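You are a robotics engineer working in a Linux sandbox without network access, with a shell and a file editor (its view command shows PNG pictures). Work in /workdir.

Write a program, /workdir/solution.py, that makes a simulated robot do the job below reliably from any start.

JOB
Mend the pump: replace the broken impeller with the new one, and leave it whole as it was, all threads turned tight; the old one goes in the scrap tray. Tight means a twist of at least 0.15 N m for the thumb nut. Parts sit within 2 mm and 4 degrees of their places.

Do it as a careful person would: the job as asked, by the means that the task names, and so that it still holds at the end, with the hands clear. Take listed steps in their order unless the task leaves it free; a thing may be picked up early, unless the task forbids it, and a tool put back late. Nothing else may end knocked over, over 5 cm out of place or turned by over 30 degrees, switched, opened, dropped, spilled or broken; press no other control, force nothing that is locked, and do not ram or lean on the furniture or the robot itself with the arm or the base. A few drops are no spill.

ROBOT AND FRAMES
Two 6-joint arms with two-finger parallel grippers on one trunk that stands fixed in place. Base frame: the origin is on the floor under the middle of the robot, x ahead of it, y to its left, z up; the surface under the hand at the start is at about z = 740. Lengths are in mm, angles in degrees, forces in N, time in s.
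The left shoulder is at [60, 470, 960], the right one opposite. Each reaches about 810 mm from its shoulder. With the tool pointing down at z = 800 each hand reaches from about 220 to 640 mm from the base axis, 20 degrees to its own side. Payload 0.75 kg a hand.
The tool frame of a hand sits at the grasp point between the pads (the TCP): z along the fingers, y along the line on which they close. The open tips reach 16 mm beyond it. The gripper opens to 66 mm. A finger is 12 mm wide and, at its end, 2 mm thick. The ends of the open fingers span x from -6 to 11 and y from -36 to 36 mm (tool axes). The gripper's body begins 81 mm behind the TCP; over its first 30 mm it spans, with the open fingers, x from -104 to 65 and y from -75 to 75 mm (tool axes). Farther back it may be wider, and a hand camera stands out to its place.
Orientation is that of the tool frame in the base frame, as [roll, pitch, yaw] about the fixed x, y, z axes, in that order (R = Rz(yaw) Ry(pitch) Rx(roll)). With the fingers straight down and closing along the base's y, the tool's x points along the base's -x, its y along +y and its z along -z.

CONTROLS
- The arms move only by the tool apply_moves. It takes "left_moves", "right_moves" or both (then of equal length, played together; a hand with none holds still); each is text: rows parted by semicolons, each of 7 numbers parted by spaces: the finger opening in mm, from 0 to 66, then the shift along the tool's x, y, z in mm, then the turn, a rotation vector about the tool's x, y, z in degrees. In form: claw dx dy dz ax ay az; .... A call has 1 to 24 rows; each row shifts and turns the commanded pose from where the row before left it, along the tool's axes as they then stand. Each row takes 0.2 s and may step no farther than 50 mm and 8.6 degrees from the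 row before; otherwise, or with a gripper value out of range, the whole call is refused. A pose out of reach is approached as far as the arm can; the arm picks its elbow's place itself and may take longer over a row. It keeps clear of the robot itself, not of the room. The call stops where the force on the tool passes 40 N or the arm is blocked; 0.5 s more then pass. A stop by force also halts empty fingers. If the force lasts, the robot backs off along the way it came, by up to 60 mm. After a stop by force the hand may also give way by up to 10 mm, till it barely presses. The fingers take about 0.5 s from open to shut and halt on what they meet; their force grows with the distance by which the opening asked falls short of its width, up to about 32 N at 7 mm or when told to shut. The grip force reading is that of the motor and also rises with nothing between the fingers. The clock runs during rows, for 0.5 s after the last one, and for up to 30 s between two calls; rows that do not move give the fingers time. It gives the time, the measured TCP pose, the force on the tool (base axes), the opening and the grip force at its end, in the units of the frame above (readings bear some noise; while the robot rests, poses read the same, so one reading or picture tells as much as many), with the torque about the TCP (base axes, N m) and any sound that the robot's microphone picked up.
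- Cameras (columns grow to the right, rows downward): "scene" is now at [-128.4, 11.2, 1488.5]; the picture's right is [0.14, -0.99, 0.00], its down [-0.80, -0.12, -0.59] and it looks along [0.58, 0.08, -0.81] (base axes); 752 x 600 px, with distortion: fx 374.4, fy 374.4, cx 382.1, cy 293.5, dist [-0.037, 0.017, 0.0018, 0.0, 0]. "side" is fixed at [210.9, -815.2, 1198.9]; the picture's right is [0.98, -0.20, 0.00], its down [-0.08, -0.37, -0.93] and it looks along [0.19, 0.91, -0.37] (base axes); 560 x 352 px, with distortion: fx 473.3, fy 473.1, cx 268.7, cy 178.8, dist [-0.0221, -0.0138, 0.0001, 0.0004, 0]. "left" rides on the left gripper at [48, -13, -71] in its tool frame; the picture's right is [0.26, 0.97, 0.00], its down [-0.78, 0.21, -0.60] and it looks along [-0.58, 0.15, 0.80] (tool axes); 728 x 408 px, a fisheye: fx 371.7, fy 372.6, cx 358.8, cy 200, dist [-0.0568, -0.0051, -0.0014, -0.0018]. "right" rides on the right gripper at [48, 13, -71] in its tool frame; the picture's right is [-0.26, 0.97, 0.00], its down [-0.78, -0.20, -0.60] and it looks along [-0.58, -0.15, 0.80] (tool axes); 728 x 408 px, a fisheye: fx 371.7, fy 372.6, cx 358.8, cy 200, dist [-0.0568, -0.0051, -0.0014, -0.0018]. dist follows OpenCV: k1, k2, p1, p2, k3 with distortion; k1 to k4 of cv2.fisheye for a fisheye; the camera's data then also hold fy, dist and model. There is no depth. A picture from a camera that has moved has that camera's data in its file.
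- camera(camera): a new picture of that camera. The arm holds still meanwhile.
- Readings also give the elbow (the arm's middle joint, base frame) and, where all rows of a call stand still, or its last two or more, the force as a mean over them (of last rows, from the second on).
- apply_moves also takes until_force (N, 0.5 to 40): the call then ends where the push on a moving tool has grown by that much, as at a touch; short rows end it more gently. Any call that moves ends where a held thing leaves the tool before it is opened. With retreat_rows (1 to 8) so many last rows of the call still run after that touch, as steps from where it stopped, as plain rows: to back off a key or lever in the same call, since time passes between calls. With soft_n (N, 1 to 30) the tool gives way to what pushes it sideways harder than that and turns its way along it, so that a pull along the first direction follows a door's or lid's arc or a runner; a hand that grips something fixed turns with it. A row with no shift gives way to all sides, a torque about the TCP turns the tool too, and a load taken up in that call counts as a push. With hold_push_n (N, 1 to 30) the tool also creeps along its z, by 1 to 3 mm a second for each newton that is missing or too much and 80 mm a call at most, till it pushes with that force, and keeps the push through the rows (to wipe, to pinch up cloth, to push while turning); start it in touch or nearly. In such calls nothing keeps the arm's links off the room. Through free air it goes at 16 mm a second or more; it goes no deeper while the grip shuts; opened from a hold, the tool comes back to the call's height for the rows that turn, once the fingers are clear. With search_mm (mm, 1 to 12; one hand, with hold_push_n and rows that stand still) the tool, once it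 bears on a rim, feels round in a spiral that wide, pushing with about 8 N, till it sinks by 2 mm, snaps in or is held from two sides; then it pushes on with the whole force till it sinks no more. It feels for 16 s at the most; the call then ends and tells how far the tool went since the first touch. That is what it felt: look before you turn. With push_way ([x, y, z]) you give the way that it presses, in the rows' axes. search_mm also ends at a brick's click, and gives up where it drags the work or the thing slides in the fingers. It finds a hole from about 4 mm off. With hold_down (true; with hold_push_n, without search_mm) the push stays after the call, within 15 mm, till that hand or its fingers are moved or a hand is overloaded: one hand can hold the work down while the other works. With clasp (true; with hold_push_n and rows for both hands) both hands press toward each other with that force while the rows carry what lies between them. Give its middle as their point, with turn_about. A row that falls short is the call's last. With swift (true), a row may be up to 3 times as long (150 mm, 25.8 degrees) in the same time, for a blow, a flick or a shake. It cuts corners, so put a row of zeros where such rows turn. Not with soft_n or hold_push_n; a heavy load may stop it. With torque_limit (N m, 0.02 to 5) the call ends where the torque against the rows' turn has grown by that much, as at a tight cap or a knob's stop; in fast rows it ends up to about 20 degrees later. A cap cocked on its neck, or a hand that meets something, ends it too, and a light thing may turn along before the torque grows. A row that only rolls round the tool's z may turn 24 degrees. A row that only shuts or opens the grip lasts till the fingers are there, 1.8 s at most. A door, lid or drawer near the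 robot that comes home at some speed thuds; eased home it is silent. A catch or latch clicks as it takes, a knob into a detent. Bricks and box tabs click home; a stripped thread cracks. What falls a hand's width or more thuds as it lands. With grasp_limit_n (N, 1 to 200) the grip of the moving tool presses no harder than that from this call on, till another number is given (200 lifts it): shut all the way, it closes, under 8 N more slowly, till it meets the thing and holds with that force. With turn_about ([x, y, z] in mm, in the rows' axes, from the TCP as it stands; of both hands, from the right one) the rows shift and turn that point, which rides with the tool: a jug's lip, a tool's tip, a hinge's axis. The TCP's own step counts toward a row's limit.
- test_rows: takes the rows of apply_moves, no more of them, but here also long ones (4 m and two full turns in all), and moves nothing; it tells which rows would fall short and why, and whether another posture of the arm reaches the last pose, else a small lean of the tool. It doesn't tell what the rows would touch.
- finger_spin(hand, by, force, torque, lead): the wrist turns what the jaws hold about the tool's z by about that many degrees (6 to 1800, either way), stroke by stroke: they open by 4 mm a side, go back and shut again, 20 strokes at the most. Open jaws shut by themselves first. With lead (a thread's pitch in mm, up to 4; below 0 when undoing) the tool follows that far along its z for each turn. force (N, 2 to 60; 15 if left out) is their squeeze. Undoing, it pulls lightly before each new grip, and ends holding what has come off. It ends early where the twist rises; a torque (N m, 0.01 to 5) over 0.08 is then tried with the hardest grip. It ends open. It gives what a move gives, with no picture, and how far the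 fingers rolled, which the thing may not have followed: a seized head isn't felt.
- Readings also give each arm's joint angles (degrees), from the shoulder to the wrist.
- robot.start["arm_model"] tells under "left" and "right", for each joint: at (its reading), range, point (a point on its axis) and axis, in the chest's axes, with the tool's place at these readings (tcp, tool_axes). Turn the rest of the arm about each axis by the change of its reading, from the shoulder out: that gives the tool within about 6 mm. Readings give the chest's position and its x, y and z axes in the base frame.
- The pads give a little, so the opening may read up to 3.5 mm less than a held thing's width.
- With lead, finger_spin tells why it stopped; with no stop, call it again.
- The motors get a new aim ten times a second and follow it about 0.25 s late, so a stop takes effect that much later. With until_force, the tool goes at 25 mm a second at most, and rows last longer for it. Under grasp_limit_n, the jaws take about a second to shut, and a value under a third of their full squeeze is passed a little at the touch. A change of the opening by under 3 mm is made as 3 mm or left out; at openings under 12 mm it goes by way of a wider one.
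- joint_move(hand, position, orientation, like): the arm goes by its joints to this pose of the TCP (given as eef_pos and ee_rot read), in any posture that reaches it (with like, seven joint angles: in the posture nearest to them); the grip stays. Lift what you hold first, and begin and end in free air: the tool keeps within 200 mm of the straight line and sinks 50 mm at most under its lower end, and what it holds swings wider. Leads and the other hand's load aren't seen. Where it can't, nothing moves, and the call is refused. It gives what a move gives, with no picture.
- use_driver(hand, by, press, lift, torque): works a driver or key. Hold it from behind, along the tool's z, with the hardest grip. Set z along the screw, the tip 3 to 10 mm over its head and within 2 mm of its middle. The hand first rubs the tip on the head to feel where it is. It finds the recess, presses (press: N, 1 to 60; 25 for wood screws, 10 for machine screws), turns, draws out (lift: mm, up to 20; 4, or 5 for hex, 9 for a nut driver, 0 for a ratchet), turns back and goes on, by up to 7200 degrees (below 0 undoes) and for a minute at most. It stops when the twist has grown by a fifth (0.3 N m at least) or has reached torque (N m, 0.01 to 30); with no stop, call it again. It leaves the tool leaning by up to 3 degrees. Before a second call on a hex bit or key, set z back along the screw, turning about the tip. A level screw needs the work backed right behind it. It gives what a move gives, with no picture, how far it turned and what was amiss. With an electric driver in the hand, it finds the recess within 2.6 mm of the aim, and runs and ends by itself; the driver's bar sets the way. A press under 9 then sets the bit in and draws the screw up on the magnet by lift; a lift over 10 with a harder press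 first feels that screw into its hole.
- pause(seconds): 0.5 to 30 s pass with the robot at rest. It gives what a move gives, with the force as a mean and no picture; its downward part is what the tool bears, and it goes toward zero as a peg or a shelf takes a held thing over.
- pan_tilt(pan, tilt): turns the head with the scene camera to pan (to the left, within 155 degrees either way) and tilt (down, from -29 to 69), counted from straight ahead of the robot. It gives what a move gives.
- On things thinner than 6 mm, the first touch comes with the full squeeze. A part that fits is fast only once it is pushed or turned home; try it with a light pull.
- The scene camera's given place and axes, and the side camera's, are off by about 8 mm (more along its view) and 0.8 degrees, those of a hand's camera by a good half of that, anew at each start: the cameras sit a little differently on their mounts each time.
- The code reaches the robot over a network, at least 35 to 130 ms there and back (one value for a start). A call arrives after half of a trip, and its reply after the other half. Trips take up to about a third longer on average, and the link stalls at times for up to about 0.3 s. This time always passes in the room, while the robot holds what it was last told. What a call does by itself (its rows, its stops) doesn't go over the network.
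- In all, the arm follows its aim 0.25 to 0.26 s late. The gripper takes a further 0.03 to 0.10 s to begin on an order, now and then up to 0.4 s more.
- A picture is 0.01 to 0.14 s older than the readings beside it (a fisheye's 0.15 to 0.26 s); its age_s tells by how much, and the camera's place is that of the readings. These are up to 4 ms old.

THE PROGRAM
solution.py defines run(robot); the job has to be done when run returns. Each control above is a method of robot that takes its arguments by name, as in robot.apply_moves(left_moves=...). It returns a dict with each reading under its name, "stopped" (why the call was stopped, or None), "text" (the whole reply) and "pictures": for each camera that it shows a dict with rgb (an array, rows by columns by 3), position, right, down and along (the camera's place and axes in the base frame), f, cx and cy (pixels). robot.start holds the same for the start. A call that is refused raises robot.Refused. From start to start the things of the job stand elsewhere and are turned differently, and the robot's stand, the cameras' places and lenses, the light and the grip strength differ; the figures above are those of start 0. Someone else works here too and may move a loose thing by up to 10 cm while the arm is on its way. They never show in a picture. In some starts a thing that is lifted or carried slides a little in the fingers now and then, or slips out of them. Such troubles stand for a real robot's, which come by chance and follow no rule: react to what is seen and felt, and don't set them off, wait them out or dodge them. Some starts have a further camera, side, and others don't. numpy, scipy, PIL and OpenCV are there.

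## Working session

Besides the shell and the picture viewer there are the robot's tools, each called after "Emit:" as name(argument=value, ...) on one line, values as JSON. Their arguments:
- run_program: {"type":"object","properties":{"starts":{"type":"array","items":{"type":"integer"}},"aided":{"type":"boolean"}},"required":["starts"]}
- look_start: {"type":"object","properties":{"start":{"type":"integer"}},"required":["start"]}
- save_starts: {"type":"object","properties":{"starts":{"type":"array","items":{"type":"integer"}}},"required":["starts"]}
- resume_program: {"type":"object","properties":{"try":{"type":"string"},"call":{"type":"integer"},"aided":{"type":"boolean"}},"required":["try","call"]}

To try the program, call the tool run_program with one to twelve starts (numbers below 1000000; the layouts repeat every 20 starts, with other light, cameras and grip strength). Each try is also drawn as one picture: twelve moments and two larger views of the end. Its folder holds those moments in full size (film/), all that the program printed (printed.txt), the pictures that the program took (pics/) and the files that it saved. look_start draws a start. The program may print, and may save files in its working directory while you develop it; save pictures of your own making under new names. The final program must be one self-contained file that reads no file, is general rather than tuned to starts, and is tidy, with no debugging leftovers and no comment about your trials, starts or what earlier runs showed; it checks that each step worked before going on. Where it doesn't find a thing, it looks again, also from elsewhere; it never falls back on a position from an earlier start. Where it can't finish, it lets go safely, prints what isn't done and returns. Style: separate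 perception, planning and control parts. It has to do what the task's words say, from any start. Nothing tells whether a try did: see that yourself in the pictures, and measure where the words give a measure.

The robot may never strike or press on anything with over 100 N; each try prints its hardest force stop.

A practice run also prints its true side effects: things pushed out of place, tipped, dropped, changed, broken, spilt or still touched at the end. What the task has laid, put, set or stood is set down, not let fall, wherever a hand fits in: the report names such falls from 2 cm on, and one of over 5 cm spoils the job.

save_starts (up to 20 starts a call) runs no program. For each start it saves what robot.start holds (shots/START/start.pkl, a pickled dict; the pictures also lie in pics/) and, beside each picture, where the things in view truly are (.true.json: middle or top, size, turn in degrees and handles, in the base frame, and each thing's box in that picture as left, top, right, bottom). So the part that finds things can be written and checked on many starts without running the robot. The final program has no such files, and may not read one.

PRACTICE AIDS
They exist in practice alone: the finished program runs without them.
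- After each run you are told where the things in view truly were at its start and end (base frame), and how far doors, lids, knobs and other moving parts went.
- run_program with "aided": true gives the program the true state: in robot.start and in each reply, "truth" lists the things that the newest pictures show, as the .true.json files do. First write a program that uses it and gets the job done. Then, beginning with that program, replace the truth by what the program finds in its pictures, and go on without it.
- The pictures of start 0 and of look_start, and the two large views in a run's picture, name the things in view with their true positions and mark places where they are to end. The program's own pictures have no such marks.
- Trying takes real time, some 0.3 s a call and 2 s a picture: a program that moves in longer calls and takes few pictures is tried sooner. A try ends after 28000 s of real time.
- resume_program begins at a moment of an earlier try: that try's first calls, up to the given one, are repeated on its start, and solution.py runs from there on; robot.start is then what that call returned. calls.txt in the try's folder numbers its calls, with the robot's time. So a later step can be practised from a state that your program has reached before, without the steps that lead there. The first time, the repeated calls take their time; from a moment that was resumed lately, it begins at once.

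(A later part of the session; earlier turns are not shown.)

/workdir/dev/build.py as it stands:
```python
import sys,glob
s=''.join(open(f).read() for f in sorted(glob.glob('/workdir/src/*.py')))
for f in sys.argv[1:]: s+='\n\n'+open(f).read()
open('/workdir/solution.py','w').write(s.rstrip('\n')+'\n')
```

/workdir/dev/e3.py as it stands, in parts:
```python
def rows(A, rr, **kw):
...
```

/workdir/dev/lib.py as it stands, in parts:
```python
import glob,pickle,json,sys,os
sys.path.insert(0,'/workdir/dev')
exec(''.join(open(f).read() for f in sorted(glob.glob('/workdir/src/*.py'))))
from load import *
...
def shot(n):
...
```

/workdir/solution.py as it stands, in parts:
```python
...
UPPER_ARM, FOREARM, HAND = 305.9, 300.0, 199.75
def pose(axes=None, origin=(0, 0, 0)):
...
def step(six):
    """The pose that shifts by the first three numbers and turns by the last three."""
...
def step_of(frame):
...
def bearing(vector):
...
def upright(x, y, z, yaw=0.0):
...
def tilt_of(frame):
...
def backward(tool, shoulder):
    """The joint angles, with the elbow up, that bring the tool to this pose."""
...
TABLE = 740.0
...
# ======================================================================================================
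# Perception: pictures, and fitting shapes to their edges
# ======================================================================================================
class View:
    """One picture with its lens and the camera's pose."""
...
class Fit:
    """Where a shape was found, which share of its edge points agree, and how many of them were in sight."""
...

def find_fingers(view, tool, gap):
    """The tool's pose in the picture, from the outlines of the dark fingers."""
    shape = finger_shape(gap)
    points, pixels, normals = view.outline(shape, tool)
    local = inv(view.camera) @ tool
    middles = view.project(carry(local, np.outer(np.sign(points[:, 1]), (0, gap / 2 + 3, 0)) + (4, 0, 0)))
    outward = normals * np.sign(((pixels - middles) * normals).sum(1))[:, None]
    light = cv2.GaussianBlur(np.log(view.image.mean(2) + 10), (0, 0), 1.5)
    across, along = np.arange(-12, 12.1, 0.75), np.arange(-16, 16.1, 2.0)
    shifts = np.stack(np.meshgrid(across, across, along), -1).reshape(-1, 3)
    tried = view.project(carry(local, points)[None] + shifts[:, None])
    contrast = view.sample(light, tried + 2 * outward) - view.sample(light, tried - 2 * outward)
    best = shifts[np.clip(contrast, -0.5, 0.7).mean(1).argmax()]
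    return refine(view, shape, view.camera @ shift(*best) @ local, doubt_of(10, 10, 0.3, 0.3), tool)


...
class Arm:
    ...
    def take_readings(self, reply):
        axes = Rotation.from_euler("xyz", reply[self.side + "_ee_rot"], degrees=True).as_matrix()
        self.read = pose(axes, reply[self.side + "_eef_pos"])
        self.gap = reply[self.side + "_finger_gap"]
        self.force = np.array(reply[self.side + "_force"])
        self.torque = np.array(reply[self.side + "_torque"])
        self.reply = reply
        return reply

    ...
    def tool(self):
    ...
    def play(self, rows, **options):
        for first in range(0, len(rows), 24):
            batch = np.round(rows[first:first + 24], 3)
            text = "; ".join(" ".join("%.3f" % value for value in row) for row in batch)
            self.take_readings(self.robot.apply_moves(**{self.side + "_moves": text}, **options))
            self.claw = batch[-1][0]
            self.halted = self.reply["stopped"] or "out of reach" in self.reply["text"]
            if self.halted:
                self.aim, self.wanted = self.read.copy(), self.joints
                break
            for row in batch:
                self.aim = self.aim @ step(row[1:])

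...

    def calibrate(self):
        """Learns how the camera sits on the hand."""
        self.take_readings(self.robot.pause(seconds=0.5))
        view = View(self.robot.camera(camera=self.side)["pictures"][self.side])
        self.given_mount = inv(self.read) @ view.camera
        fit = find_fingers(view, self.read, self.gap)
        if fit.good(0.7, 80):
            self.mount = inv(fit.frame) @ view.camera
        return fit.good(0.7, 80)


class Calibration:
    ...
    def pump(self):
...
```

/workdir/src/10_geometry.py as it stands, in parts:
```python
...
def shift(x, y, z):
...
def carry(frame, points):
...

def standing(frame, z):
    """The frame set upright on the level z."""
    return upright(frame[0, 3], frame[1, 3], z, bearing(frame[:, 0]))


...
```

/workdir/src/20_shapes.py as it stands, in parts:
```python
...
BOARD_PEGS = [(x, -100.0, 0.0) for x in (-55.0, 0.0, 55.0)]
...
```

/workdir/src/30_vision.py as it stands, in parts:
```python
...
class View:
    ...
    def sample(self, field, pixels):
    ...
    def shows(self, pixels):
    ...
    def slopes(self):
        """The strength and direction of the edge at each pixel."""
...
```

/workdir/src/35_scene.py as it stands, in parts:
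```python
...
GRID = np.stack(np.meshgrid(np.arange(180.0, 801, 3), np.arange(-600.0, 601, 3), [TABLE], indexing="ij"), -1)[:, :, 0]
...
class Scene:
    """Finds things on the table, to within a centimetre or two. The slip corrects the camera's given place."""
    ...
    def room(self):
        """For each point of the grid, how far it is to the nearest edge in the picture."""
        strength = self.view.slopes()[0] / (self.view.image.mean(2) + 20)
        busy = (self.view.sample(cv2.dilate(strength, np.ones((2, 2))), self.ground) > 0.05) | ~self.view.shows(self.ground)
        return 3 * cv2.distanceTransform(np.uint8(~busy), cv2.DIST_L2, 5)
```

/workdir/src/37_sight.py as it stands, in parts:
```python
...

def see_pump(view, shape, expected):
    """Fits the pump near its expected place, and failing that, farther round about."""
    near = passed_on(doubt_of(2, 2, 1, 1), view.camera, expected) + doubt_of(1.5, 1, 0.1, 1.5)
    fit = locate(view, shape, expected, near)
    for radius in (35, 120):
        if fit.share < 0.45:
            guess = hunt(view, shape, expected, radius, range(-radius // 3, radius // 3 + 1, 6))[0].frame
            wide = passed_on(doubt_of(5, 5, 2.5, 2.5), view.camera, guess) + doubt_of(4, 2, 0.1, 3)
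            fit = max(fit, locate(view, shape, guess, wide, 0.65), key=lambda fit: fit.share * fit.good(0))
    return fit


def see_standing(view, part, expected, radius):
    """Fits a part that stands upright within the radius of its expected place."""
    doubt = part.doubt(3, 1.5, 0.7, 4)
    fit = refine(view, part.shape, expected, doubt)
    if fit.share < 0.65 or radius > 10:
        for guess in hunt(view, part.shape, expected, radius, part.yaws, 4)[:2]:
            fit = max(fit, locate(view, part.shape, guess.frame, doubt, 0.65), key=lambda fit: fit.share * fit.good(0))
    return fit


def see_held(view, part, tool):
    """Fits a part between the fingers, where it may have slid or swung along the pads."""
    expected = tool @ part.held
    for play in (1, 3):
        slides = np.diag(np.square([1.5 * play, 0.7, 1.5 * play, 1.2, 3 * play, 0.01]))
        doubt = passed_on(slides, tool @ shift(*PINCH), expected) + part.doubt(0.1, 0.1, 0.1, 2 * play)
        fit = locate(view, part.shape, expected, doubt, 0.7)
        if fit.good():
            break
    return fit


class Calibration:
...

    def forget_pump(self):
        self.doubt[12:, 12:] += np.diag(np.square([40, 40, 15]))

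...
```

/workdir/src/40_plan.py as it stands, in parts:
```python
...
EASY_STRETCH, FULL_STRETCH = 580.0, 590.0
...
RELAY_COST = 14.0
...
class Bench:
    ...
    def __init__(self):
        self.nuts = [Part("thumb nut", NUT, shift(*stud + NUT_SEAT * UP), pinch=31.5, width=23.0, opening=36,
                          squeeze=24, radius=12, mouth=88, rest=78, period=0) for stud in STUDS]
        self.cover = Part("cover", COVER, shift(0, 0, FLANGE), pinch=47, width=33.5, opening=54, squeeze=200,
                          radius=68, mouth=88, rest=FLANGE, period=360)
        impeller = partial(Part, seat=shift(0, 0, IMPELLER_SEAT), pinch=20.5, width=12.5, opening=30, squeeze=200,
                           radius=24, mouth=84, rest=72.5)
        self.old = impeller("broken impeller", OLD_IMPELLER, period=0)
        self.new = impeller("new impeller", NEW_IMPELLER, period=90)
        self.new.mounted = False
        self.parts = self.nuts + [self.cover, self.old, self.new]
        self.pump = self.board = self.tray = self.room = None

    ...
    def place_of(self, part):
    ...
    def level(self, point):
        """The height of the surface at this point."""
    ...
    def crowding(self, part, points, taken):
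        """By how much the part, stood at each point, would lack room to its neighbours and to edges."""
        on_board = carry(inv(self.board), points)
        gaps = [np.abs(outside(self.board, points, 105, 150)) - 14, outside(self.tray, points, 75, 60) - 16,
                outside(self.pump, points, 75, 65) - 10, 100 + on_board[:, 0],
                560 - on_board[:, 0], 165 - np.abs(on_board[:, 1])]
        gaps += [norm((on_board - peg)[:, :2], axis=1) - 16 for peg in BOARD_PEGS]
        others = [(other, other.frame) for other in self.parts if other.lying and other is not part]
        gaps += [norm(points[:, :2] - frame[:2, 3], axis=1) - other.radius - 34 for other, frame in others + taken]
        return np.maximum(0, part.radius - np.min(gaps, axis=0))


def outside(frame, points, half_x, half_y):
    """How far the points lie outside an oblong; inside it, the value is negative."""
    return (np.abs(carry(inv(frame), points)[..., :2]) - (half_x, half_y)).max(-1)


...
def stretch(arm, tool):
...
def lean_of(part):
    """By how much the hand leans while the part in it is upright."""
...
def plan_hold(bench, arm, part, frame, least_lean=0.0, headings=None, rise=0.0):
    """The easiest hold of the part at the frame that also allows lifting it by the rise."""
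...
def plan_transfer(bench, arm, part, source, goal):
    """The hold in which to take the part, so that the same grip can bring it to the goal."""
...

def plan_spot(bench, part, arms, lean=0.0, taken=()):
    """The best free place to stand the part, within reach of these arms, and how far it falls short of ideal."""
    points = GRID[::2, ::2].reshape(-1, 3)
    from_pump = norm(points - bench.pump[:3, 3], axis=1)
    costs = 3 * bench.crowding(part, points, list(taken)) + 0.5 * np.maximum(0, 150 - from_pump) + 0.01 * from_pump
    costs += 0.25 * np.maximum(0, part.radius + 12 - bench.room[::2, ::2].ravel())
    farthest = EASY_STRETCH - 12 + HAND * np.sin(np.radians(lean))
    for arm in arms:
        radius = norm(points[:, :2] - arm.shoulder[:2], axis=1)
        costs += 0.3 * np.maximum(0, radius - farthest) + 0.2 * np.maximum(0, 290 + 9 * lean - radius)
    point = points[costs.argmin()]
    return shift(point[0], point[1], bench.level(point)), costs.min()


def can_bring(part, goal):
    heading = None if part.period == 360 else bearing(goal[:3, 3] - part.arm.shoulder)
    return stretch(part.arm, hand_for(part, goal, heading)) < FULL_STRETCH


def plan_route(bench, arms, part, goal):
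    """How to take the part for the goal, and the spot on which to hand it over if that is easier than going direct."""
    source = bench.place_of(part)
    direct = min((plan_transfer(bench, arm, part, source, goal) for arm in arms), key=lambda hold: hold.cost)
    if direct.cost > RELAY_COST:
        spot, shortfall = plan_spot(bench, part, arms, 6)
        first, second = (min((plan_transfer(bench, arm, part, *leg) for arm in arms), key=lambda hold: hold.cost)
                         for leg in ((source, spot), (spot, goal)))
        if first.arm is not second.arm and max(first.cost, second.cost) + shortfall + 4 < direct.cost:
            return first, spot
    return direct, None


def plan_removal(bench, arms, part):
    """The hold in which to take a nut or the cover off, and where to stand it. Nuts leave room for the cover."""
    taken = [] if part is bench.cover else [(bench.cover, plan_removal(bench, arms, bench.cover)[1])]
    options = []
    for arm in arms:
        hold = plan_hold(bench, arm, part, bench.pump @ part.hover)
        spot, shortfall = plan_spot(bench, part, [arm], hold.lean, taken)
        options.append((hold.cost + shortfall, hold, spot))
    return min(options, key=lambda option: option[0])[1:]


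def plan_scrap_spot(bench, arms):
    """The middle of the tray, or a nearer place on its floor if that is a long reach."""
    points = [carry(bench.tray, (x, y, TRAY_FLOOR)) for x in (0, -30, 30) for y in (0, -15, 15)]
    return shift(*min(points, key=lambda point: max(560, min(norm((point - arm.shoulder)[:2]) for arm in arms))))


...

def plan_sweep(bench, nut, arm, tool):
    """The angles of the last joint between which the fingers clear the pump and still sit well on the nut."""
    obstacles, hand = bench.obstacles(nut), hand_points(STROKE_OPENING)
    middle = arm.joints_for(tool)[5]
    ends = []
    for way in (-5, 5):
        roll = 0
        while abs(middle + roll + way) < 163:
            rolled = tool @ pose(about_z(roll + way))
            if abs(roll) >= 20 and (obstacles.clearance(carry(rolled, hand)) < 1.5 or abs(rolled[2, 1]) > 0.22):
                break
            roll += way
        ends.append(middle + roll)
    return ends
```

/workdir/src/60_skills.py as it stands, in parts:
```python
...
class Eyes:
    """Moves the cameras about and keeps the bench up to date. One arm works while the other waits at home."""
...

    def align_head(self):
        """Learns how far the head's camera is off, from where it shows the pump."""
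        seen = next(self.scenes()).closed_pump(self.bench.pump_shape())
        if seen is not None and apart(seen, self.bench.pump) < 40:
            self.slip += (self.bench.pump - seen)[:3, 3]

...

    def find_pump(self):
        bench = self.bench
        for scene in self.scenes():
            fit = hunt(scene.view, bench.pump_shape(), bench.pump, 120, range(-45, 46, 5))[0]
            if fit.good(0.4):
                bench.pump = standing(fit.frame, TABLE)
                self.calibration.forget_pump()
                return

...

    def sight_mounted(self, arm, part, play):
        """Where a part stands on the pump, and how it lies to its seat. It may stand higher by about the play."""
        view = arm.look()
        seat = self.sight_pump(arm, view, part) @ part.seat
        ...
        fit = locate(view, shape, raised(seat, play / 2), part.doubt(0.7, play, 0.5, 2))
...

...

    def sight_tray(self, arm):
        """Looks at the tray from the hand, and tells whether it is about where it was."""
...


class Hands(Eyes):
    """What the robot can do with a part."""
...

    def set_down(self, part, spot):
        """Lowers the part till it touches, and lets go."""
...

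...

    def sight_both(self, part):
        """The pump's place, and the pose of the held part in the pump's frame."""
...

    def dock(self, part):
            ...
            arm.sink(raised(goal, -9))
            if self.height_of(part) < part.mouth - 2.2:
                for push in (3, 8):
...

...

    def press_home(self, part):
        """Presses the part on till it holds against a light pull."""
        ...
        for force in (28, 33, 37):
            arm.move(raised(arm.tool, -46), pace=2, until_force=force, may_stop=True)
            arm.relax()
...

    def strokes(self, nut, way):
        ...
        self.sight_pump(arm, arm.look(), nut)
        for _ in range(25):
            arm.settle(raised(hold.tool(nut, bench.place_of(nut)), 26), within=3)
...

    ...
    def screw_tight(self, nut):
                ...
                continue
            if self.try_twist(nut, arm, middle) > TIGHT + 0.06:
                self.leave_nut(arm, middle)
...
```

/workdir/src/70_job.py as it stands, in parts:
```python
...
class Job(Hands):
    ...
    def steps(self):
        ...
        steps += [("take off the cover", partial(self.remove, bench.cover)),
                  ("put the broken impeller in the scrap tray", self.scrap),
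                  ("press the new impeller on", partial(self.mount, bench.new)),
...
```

View /workdir/view/m.jpg

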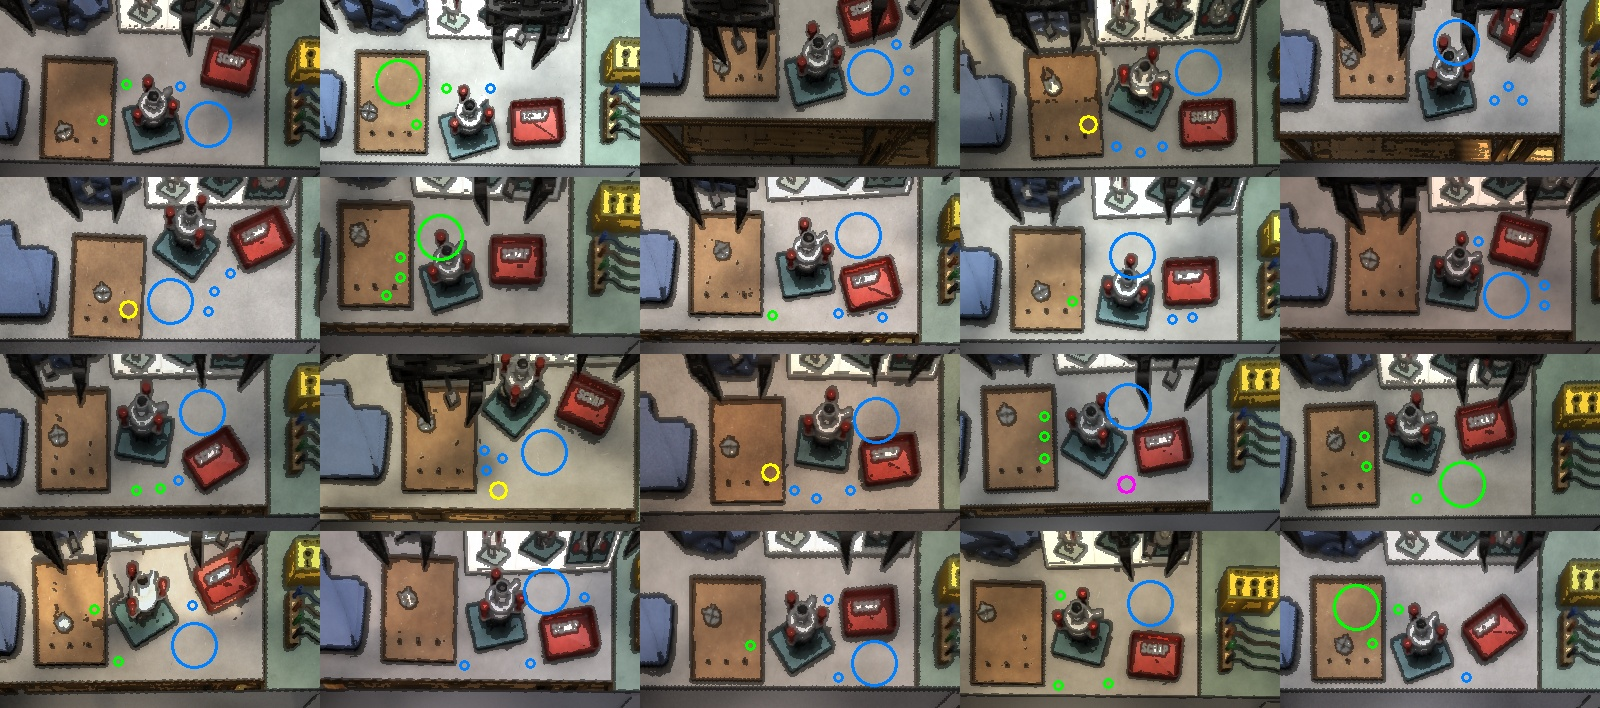

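```bash
cd /workdir && python3 - <<'E'
def sub(path, a, b):
    path='/workdir/src/'+path; s=open(path).read(); assert a in s,(path,a); open(path,'w').write(s.replace(a,b,1))
s=open('/workdir/src/40_plan.py').read()
a=s.index('        on_board = carry(inv(self.board), points)'); b=s.index('def outside(')
s=s[:a]+'''        on_board = carry(inv(self.board), points)
        gaps = [np.abs(outside(self.board, points, 102, 147)) - 10, outside(self.tray, points, 75, 60) - 12,
                outside(self.pump, points, 75, 65) - 6, 100 + on_board[:, 0], 600 - on_board[:, 0],
                160 + on_board[:, 1], 175 - on_board[:, 1]]
        gaps += [norm((on_board - peg)[:, :2], axis=1) - 13 for peg in BOARD_PEGS]
        for other, frame in [(other, other.frame) for other in self.parts if other.lying and other is not part] + taken:
            elbow_room = 12 if self.cover in (part, other) else 34
            gaps.append(norm(points[:, :2] - frame[:2, 3], axis=1) - other.radius - elbow_room)
        return np.maximum(0, part.radius - np.min(gaps, axis=0))


'''+s[b:]
a=s.index('def plan_spot('); b=s.index('def can_bring(')
s=s[:a]+'''def plan_spot(bench, part, arms, lean, taken=()):
    """The best free place to stand the part within reach of these arms at this lean, and how poor a place it is."""
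    points = GRID[::2, ::2].reshape(-1, 3)
    from_pump = norm(points - bench.pump[:3, 3], axis=1)
    costs = 3 * bench.crowding(part, points, list(taken)) + 0.005 * from_pump
    costs += 0.5 * np.maximum(0, (150 if part in bench.nuts else 115) - from_pump)
    costs += 4.0 * np.maximum(0, 1 - bench.room[::2, ::2].ravel() / (part.radius + 12)) ** 2 * 3
    farthest = EASY_STRETCH - 6 + HAND * np.sin(np.radians(lean))
    for arm in arms:
        radius = norm(points[:, :2] - arm.shoulder[:2], axis=1)
        costs += np.maximum(0, radius - farthest) + 0.2 * np.maximum(0, 280 + 9 * lean - radius)
    point = points[costs.argmin()]
    return shift(point[0], point[1], bench.level(point)), costs.min()


'''+s[b:]
a=s.index('def plan_route('); b=s.index('def plan_scrap_spot(')
s=s[:a]+'''def plan_route(bench, arms, part, goal):
    """How to take the part for the goal, and the spot on which to hand it over if that is easier than going direct."""
    def easiest(start, end):
        return min((plan_transfer(bench, arm, part, start, end) for arm in arms), key=lambda hold: hold.cost)

    direct = easiest(bench.place_of(part), goal)
    routes = [(direct.cost, direct, None)]
    for lean in (0, 6, 12, 18, 24) if direct.cost > RELAY_COST else ():
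        spot, poorness = plan_spot(bench, part, arms, lean)
        first, second = easiest(bench.place_of(part), spot), easiest(spot, goal)
        if first.arm is not second.arm:
            routes.append((max(first.cost, second.cost) + poorness + 3, first, spot))
    return min(routes, key=lambda route: route[0])[1:]


def plan_removal(bench, arms, part):
    """The hold in which to take a nut or the cover off, and where to stand it. Nuts leave room for the cover."""
    taken = [] if part is bench.cover else [(bench.cover, plan_removal(bench, arms, bench.cover)[1])]
    options = []
    for arm in arms:
        for least_lean in (0, 5, 10, 15):
            hold = plan_hold(bench, arm, part, bench.pump @ part.hover, least_lean)
            spot, poorness = plan_spot(bench, part, [arm], hold.lean, taken)
            options.append((hold.cost + poorness, hold, spot))
    return min(options, key=lambda option: option[0])[1:]


'''+s[b:]
s=s.replace("4.0 * np.maximum(0, 1 - bench.room[::2, ::2].ravel() / (part.radius + 12)) ** 2 * 3","14 * np.maximum(0, 1 - bench.room[::2, ::2].ravel() / (part.radius + 12)) ** 2").replace("radius=68","radius=66")
open('/workdir/src/40_plan.py','w').write(s)
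s=open('/workdir/src/35_scene.py').read()
a=s.index('        strength = self.view.slopes()')
s=s[:a]+'''        strength = self.view.slopes()[0] / (self.view.image.mean(2) + 20)
        busy = self.view.sample(cv2.dilate(strength, np.ones((2, 2))), self.ground) > 0.055
        _, labels, sizes, _ = cv2.connectedComponentsWithStats(np.uint8(busy | ~self.view.shows(self.ground)))
        free = (labels == 0) | (sizes[labels, cv2.CC_STAT_AREA] < 25)
        return 3 * cv2.distanceTransform(np.uint8(free), cv2.DIST_L2, 5)


'''
open('/workdir/src/35_scene.py','w').write(s)
E
python3 /tmp/b.py
```

```text
 0  l 0/ 1 l 0/ 1 r 0/ 1 r 0/ 1 | r 0/ 0 | l 0/ 0 | r 0/ 2 l 0/ 0 l 0/ 0 r 0/ 0 5s
 1  l 0/ 1 l 0/ 1 r 0/ 1 l 0/ 1 | r 0/ 0 | l 0/ 0 | l 0/ 1 l 0/ 1 l 0/ 0 r 0/ 0 5s
 2  r12/ 1 r 1/ 1 r 0/ 1 r 0/ 1 | r13/13 | l29/30 | r 0/ 2 r12/12 r 1/ 2 r 0/ 0 8s
 3  r 0/ 1 r 0/ 1 r 0/ 1 r 0/ 1 | r 0/ 0 | l 0/ 0 r 9/ 9 | r 0/ 3 r 0/ 1 r 0/ 0 r 0/ 0 7s
 4  r10/ 1 r 2/ 1 r 0/ 1 l17/ 8 | r 0/ 0 | l16/17 | l18/19 r10/10 r 2/ 3 r 0/ 0 10s
 5  r 3/ 1 r10/ 1 r 0/ 1 r 0/ 1 | r 0/ 0 | l 0/ 0 r 0/ 0 | r 0/ 2 r 3/ 4 r10/10 r 0/ 0 7s
 6  l 0/ 1 l 0/ 1 l 0/ 1 l 0/ 1 | r14/14 | l 0/ 0 | l 0/ 1 l 0/ 0 l 0/ 0 l 0/ 0 5s
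 7  r 7/ 1 l 1/ 1 r 0/ 1 r 0/ 1 | r 0/ 0 | l 0/ 0 r 0/ 0 | r 0/ 2 r 7/ 7 l 1/ 1 r 0/ 0 8s
 8  r 0/ 1 r 0/ 1 r 0/ 1 l 3/ 1 | r 0/ 0 | l 2/ 2 | l 3/ 5 r 0/ 0 r 0/ 0 r 0/ 0 4s
 9  r 0/ 1 r 0/ 1 r 0/ 1 r 0/ 1 | r 0/ 0 | l16/16 | r 0/ 2 r 0/ 0 r 0/ 0 r 0/ 0 4s
10  l19/ 1 l 0/ 1 r 1/ 1 r16/ 1 | l 7/ 7 r 3/ 3 | l 7/ 7 | r16/18 l19/19 l 0/ 0 r 1/ 1 10s
11  r20/ 1 r 0/ 1 r 4/ 1 r 7/ 1 | r 6/ 6 | l 5/ 5 r 6/ 6 | r 7/ 8 r20/20 r 0/ 0 r 4/ 4 6s
12  r 0/ 1 r 0/ 1 r 0/ 1 r 0/ 2 | r 0/ 0 | l 0/ 0 r10/10 | r 0/ 2 r 0/ 0 r 0/ 0 r 0/ 0 5s
13  l11/ 1 l 0/ 1 l 0/ 1 l 0/ 1 | l 0/ 0 r 4/ 4 | l 0/ 0 | l 0/ 2 l11/11 l 0/ 0 l 0/ 0 7s
14  l 9/ 1 l 0/ 1 l 0/ 1 l10/ 3 | r18/18 | l 0/ 0 | l 6/ 8 l 9/ 9 l 0/ 0 l 0/ 1 8s
15  l10/ 1 l 0/ 1 r 6/ 1 l 8/ 1 | l 7/ 7 r 0/ 0 | l 7/ 7 | l 8/ 9 l10/11 l 0/ 0 r 6/ 6 8s
16  r 3/ 1 r 0/ 1 r 0/ 1 r 0/ 2 | r 0/ 0 | l 0/ 0 r 0/ 0 | r 0/ 2 r 3/ 3 r 0/ 1 r 0/ 0 5s
17  r 5/ 1 l 0/ 1 r 0/ 1 r 0/ 1 | r 0/ 0 | l 5/ 5 | r 0/ 1 r 5/ 5 l 0/ 0 r 0/ 0 5s
18  l 0/ 1 l 0/ 1 l 0/ 1 l 0/ 1 | l 0/ 0 r 2/ 2 | l 0/ 0 | l 0/ 2 l 0/ 0 l 0/ 0 l 0/ 1 5s
19  l 0/ 1 l 0/ 1 r 0/ 1 l 0/ 1 | r 0/ 0 | l 0/ 0 | l 0/ 1 l 0/ 1 l 0/ 0 r 0/ 0 5s
```

```bash
cd /workdir && cat > dev/trace.py <<'E'
import pickle as _pk, traceback as _tb, time as _time, types as _types
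np.set_printoptions(precision=1, suppress=True, linewidth=200)
_T = _types.SimpleNamespace(out=None, robot=None, depth=0, fits=[], job=None, hook=None)
def say(*a):
    r = _T.robot
    print('%4d %4.0f' % (len(r.log) - 1, r.now), ' ' * _T.depth, *[('%.2f' % x if isinstance(x, float) else x) for x in a], file=_T.out, flush=True)
class _Log:
    def __init__(s, robot):
        s._r = robot; s.start = robot.start; s.Refused = robot.Refused; s.now = 0; s.truth = robot.start.get('truth', [])
        s.log = [('start', {}, s._slim(robot.start), None)]
    def _slim(s, r):
        o = {k: v for k, v in r.items() if k != 'pictures'}
        o['pictures'] = {c: {k: v for k, v in p.items() if k != 'rgb'} for c, p in r.get('pictures', {}).items()}
        return o
    def __getattr__(s, name):
        f = getattr(s._r, name)
        def g(**kw):
            try: r = f(**kw)
            except s.Refused as e:
                s.log.append((name, kw, {'refused': str(e), 'pictures': {}}, None)); say('REFUSED', e); raise
            s.log.append((name, kw, s._slim(r), None)); s.now = r.get('time', s.now)
            if name == 'camera': s.truth = r.get('truth', [])
            odd = [l for l in r.get('text', '').split('\n') if 'heard' in l or 'out of reach' in l]
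            if r.get('stopped') or odd: say('!!', str(r.get('stopped'))[:70], *[o[:90] for o in odd])
            return r
        return g
def _true(name, near=None):
    c = [t for t in _T.robot.truth if t['name'].endswith(name) and 'centre' in t]
    if not c: return ''
    t = min(c, key=lambda t: norm(np.array(t['centre'])[:2] - near[:2, 3]) if near is not None else 0)
    return 'true %s y%.0f t%.0f' % ([round(x) for x in t['centre']], t['yaw'], t.get('tilt', 0))
def _f(F): return 'None' if F is None else '(%.1f %.1f %.1f y%.1f t%.1f)' % (*F[:3, 3], bearing(F[:, 0]), tilt_of(F))
def _wrap(owner, name, before=None, after=None):
    get, put = (owner.__getitem__, owner.__setitem__) if isinstance(owner, dict) else (lambda n: getattr(owner, n), lambda n, v: setattr(owner, n, v))
    f = get(name)
    def g(*a, **k):
        if before: say(name, *before(*a, **k)); _T.depth += 1
        n = len(_T.robot.log)
        try: r = f(*a, **k)
        finally:
            if before: _T.depth -= 1
        _T.calls = len(_T.robot.log) - n
        if after: say(name + '>', *after(r, *a, **k))
        return r
    put(name, g)
def _fit(tag):
    def after(r, view, shape, expected, *a):
        if isinstance(shape, Part):
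            expected = expected @ shape.held if tag == 'held' else expected; name = shape.name; shape = shape.shape
        else: name = 'motor'
        if _T.hook: _T.hook(tag, view, shape, expected, r)
        return '%.2f/%d' % (r.share, r.count), 'd', step_of(inv(expected) @ r.frame), _f(r.frame), _true(name, r.frame)
    return after
def _hold(h): return '%s h%.0f l%.0f c%.1f' % (h.arm.side, h.heading, h.lean, h.cost)
def _arm(a): return 'p', carry(a.tool, PINCH), 'F', np.array(a.reply[a.side + '_force']), 'tw %.2f gap %.1f' % (a.twist, a.gap)
def instrument():
    G = globals()
    _wrap(G, 'see_pump', after=_fit('pump')); _wrap(G, 'see_held', after=_fit('held')); _wrap(G, 'see_standing', after=_fit('standing'))
    _wrap(G, 'find_fingers', after=lambda r, v, t, g: ('%.2f/%d' % (r.share, r.count), step_of(inv(t) @ r.frame)))
    _wrap(G, 'plan_sweep', after=lambda r, *a: (np.array(r),))
    _wrap(Calibration, 'forget_pump', after=lambda *a: ())
    _wrap(Arm, 'settle', after=lambda r, a, t, point=PINCH, *x, **k: ('n%d' % (_T.calls // 3), carry(a.tool, point) - carry(t, point), 'reach %.0f' % stretch(a, t)))
    _wrap(Arm, 'grip', after=lambda r, a, *x, **k: _arm(a))
    _wrap(Eyes, 'survey', after=lambda r, j: ('pump', _f(j.bench.pump), 'board', _f(j.bench.board), _true('board'), 'tray', _f(j.bench.tray), _true('tray')))
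    _wrap(Eyes, 'calibrate', lambda j, a: (a.side,), lambda r, j, a: (a.offsets, _f(j.bench.pump)))
    _wrap(Eyes, 'align_head', after=lambda r, j: (j.slip,))
    _wrap(Eyes, 'sight_mounted', after=lambda r, j, a, p, play: (p.name, r[1], _true(p.name, r[0])))
    _wrap(Eyes, 'sight_tray', after=lambda r, j, a: (r, _f(j.bench.tray), _true('tray')))
    for n in ('search',): _wrap(Eyes, n, lambda j, p: (p.name,))
    _wrap(Eyes, 'find_pump', lambda j: ())
    _wrap(Hands, 'take', lambda j, p, h: (p.name, _hold(h)), lambda r, j, p, h: (r, *_arm(h.arm)))
    _wrap(Hands, 'set_down', lambda j, p, s: (p.name, _f(s)))
    _wrap(Hands, 'let_go', lambda j, p: _arm(p.arm))
    _wrap(Hands, 'dock', lambda j, p: (p.name, 'lean %.0f' % lean_of(p)))
    _wrap(Hands, 'sight_both', after=lambda r, j, p: (step_of(inv(p.hover) @ r[1]),))
    _wrap(Hands, 'height_of', after=lambda r, j, p: (r, *_arm(p.arm)))
    _wrap(Hands, 'press_home', lambda j, p: ())
    _wrap(Hands, 'stroke', after=lambda r, j, n, a, s, ang, **k: ('%.0f undone %.0f' % (ang, n.undone), r, *_arm(a)))
    _wrap(Hands, 'try_twist', after=lambda r, j, n, a, m: (float(r), *_arm(a)))
    _wrap(Job, 'recover', lambda j, t: ('*****', t))
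    for n in ('remove', 'mount'): _wrap(Job, n, lambda j, p: ('=====', p.name))
    _wrap(Job, 'scrap', lambda j: ('=====',))
_run = run
def run(robot, out='dev.txt', dump=True):
    _T.out = open(out, 'w'); _T.robot = w = _Log(robot); instrument()
    try:
        _run(w)
        r = w.camera(camera='scene'); say('END', *[(t['name'], t['centre'], t['yaw'], t.get('tilt')) for t in w.truth if 'centre' in t and any(x in t['name'] for x in ('pump m', 'pump c', 'nut', 'imp', 'tray'))])
    except Exception:
        print(_tb.format_exc()[-600:]); say(_tb.format_exc())
    finally:
        if dump: _pk.dump(w.log, open('log.pkl', 'wb'))
E
cat > dev/b.sh <<'E'
#!/bin/bash
cd /workdir; python3 dev/build.py dev/trace.py && python3 -m py_compile solution.py
E
cat > dev/mock.py <<'E'
"""Dry run with an ideal arm and mocked perception, to catch plain errors."""
import sys; sys.path.insert(0,'/workdir/dev')
from lib import *
exec(open('/workdir/dev/trace.py').read())
s,t=shot(int(sys.argv[1]))
class Fake:
    class Refused(Exception): pass
    def __init__(f):
        f.start=s; f.r={k:v for k,v in s.items() if k!='pictures'}; f.r.update(stopped=None,text='',time=0)
        f.T={a:pose(Rotation.from_euler('xyz',s[a+'_ee_rot'],degrees=True).as_matrix(),s[a+'_eef_pos']) for a in('left','right')}
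        f.M={a:inv(f.T[a])@View(s['pictures'][a]).camera for a in f.T}
    def rep(f,dt):
        for a,T in f.T.items(): f.r[a+'_eef_pos']=T[:3,3].copy(); f.r[a+'_ee_rot']=Rotation.from_matrix(T[:3,:3]).as_euler('xyz',degrees=True)
        f.r['time']+=dt; return dict(f.r)
    def apply_moves(f,**k):
        a='left' if 'left_moves' in k else 'right'; rows=np.array([[float(x) for x in r.split()] for r in k[a+'_moves'].split(';')])
        for r in rows:
            assert norm(r[1:4])<=50 and (norm(r[4:])<=8.6 or abs(r[6])<=24)
            if not ('until_force' in k or _T.stuck): f.T[a]=f.T[a]@step(r[1:])
        _T.stuck=max(0,_T.stuck-1) if 'until_force' not in k else 2
        f.r[a+'_finger_gap']=rows[-1][0] or _T.width; f.r[a+'_torque']=f.T[a][:3,2]*(0.4 if rows[-1][0]==0 else .1)
        sh=np.array([60,470 if a=='left' else -470,960.]); j=backward(f.T[a],sh); d=norm(carry(f.T[a],(0,0,-HAND))-sh)
        if d>596 or j[4]<12 or abs(j[5])>172: say('LIMIT',d,j)
        return f.rep(.5+.2*len(rows))
    def joint_move(f,hand,position,orientation,like): f.T[hand]=pose(Rotation.from_euler('xyz',orientation,degrees=True).as_matrix(),position); return f.rep(.9)
    def pause(f,seconds): return f.rep(seconds)
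    def pan_tilt(f,**k): return f.rep(1)
    def camera(f,camera):
        p=dict(s['pictures'][camera])
        if camera!='scene': C=f.T[camera]@f.M[camera]; p.update(position=C[:3,3],right=C[:3,0],down=C[:3,1],along=C[:3,2])
        return {'pictures':{camera:p}}
_T.stuck=0; _T.width=23
ok=lambda F:Fit(F,.9,100,np.eye(6)*.1)
see_pump=lambda v,sh,e:ok(e); see_standing=lambda v,p,e,r:ok(e); see_held=lambda v,p,t:ok(t@p.held); find_fingers=lambda v,t,g:ok(t)
locate=lambda v,sh,e,d,*a:ok(e); Eyes.sight_tray=lambda j,a:True
_take=Hands.take
def take(j,p,h):
    _T.width=p.width; r=_take(j,p,h); return r
Hands.take=take
_st=Hands.strokes
def st(j,n,w): _T.width=23; return _st(j,n,w)
Hands.strokes=st
Hands.height_of=lambda j,p: min(p.seat[2,3],(inv(j.bench.pump)@p.arm.tool@p.held)[2,3])
if 'scrap tray' not in t: Scene.tray=lambda s:upright(540,-260,TABLE,-90)
run(Fake(),'/tmp/mock.txt',False); print(_T.robot.now,len(_T.robot.log),sum(e[0]=='camera' for e in _T.robot.log))
E
python3 dev/mock.py 11 2>&1 | tail -20; grep -c LIMIT /tmp/mock.txt; grep LIMIT /tmp/mock.txt | head
```

```text
Mishap: the pump is not where it was.
Mishap: the pump is not where it was.
Mishap: the pump is not where it was.
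Mishap: the pump is not where it was.
Mishap: the pump is not where it was.
Not done: find the things; take off thumb nut 1; take off thumb nut 2; take off thumb nut 3; take off the cover; put the broken impeller in the scrap tray; press the new impeller on; put the cover on; screw thumb nut 1 tight; screw thumb nut 2 tight; screw thumb nut 3 tight.
80.90000000000003 94 20
0
```

```bash
cd /workdir && sed -i "s#^from lib import \*#exec(open('/workdir/dev/lib.py').read())#" dev/mock.py && for n in 11 0 4; do python3 dev/mock.py $n 2>&1 | tail -20 | cut -c1-200 | grep -v ^Done; grep -c LIMIT /tmp/mock.txt; grep LIMIT /tmp/mock.txt | head -5; done
```

```text
Mishap: the hand does not stay on the thumb nut.
Mishap: the hand does not stay on the thumb nut.
1737.7000000000162 1691 183
0
1195.3000000000009 1096 130
0
1531.8000000000109 1461 160
0
```

```bash
cd /workdir && sed -i 's/for _ in range(25):/for _ in range(40):/' src/60_skills.py && dev/b.sh && wc -l solution.py
```

```text
1758 solution.py
```

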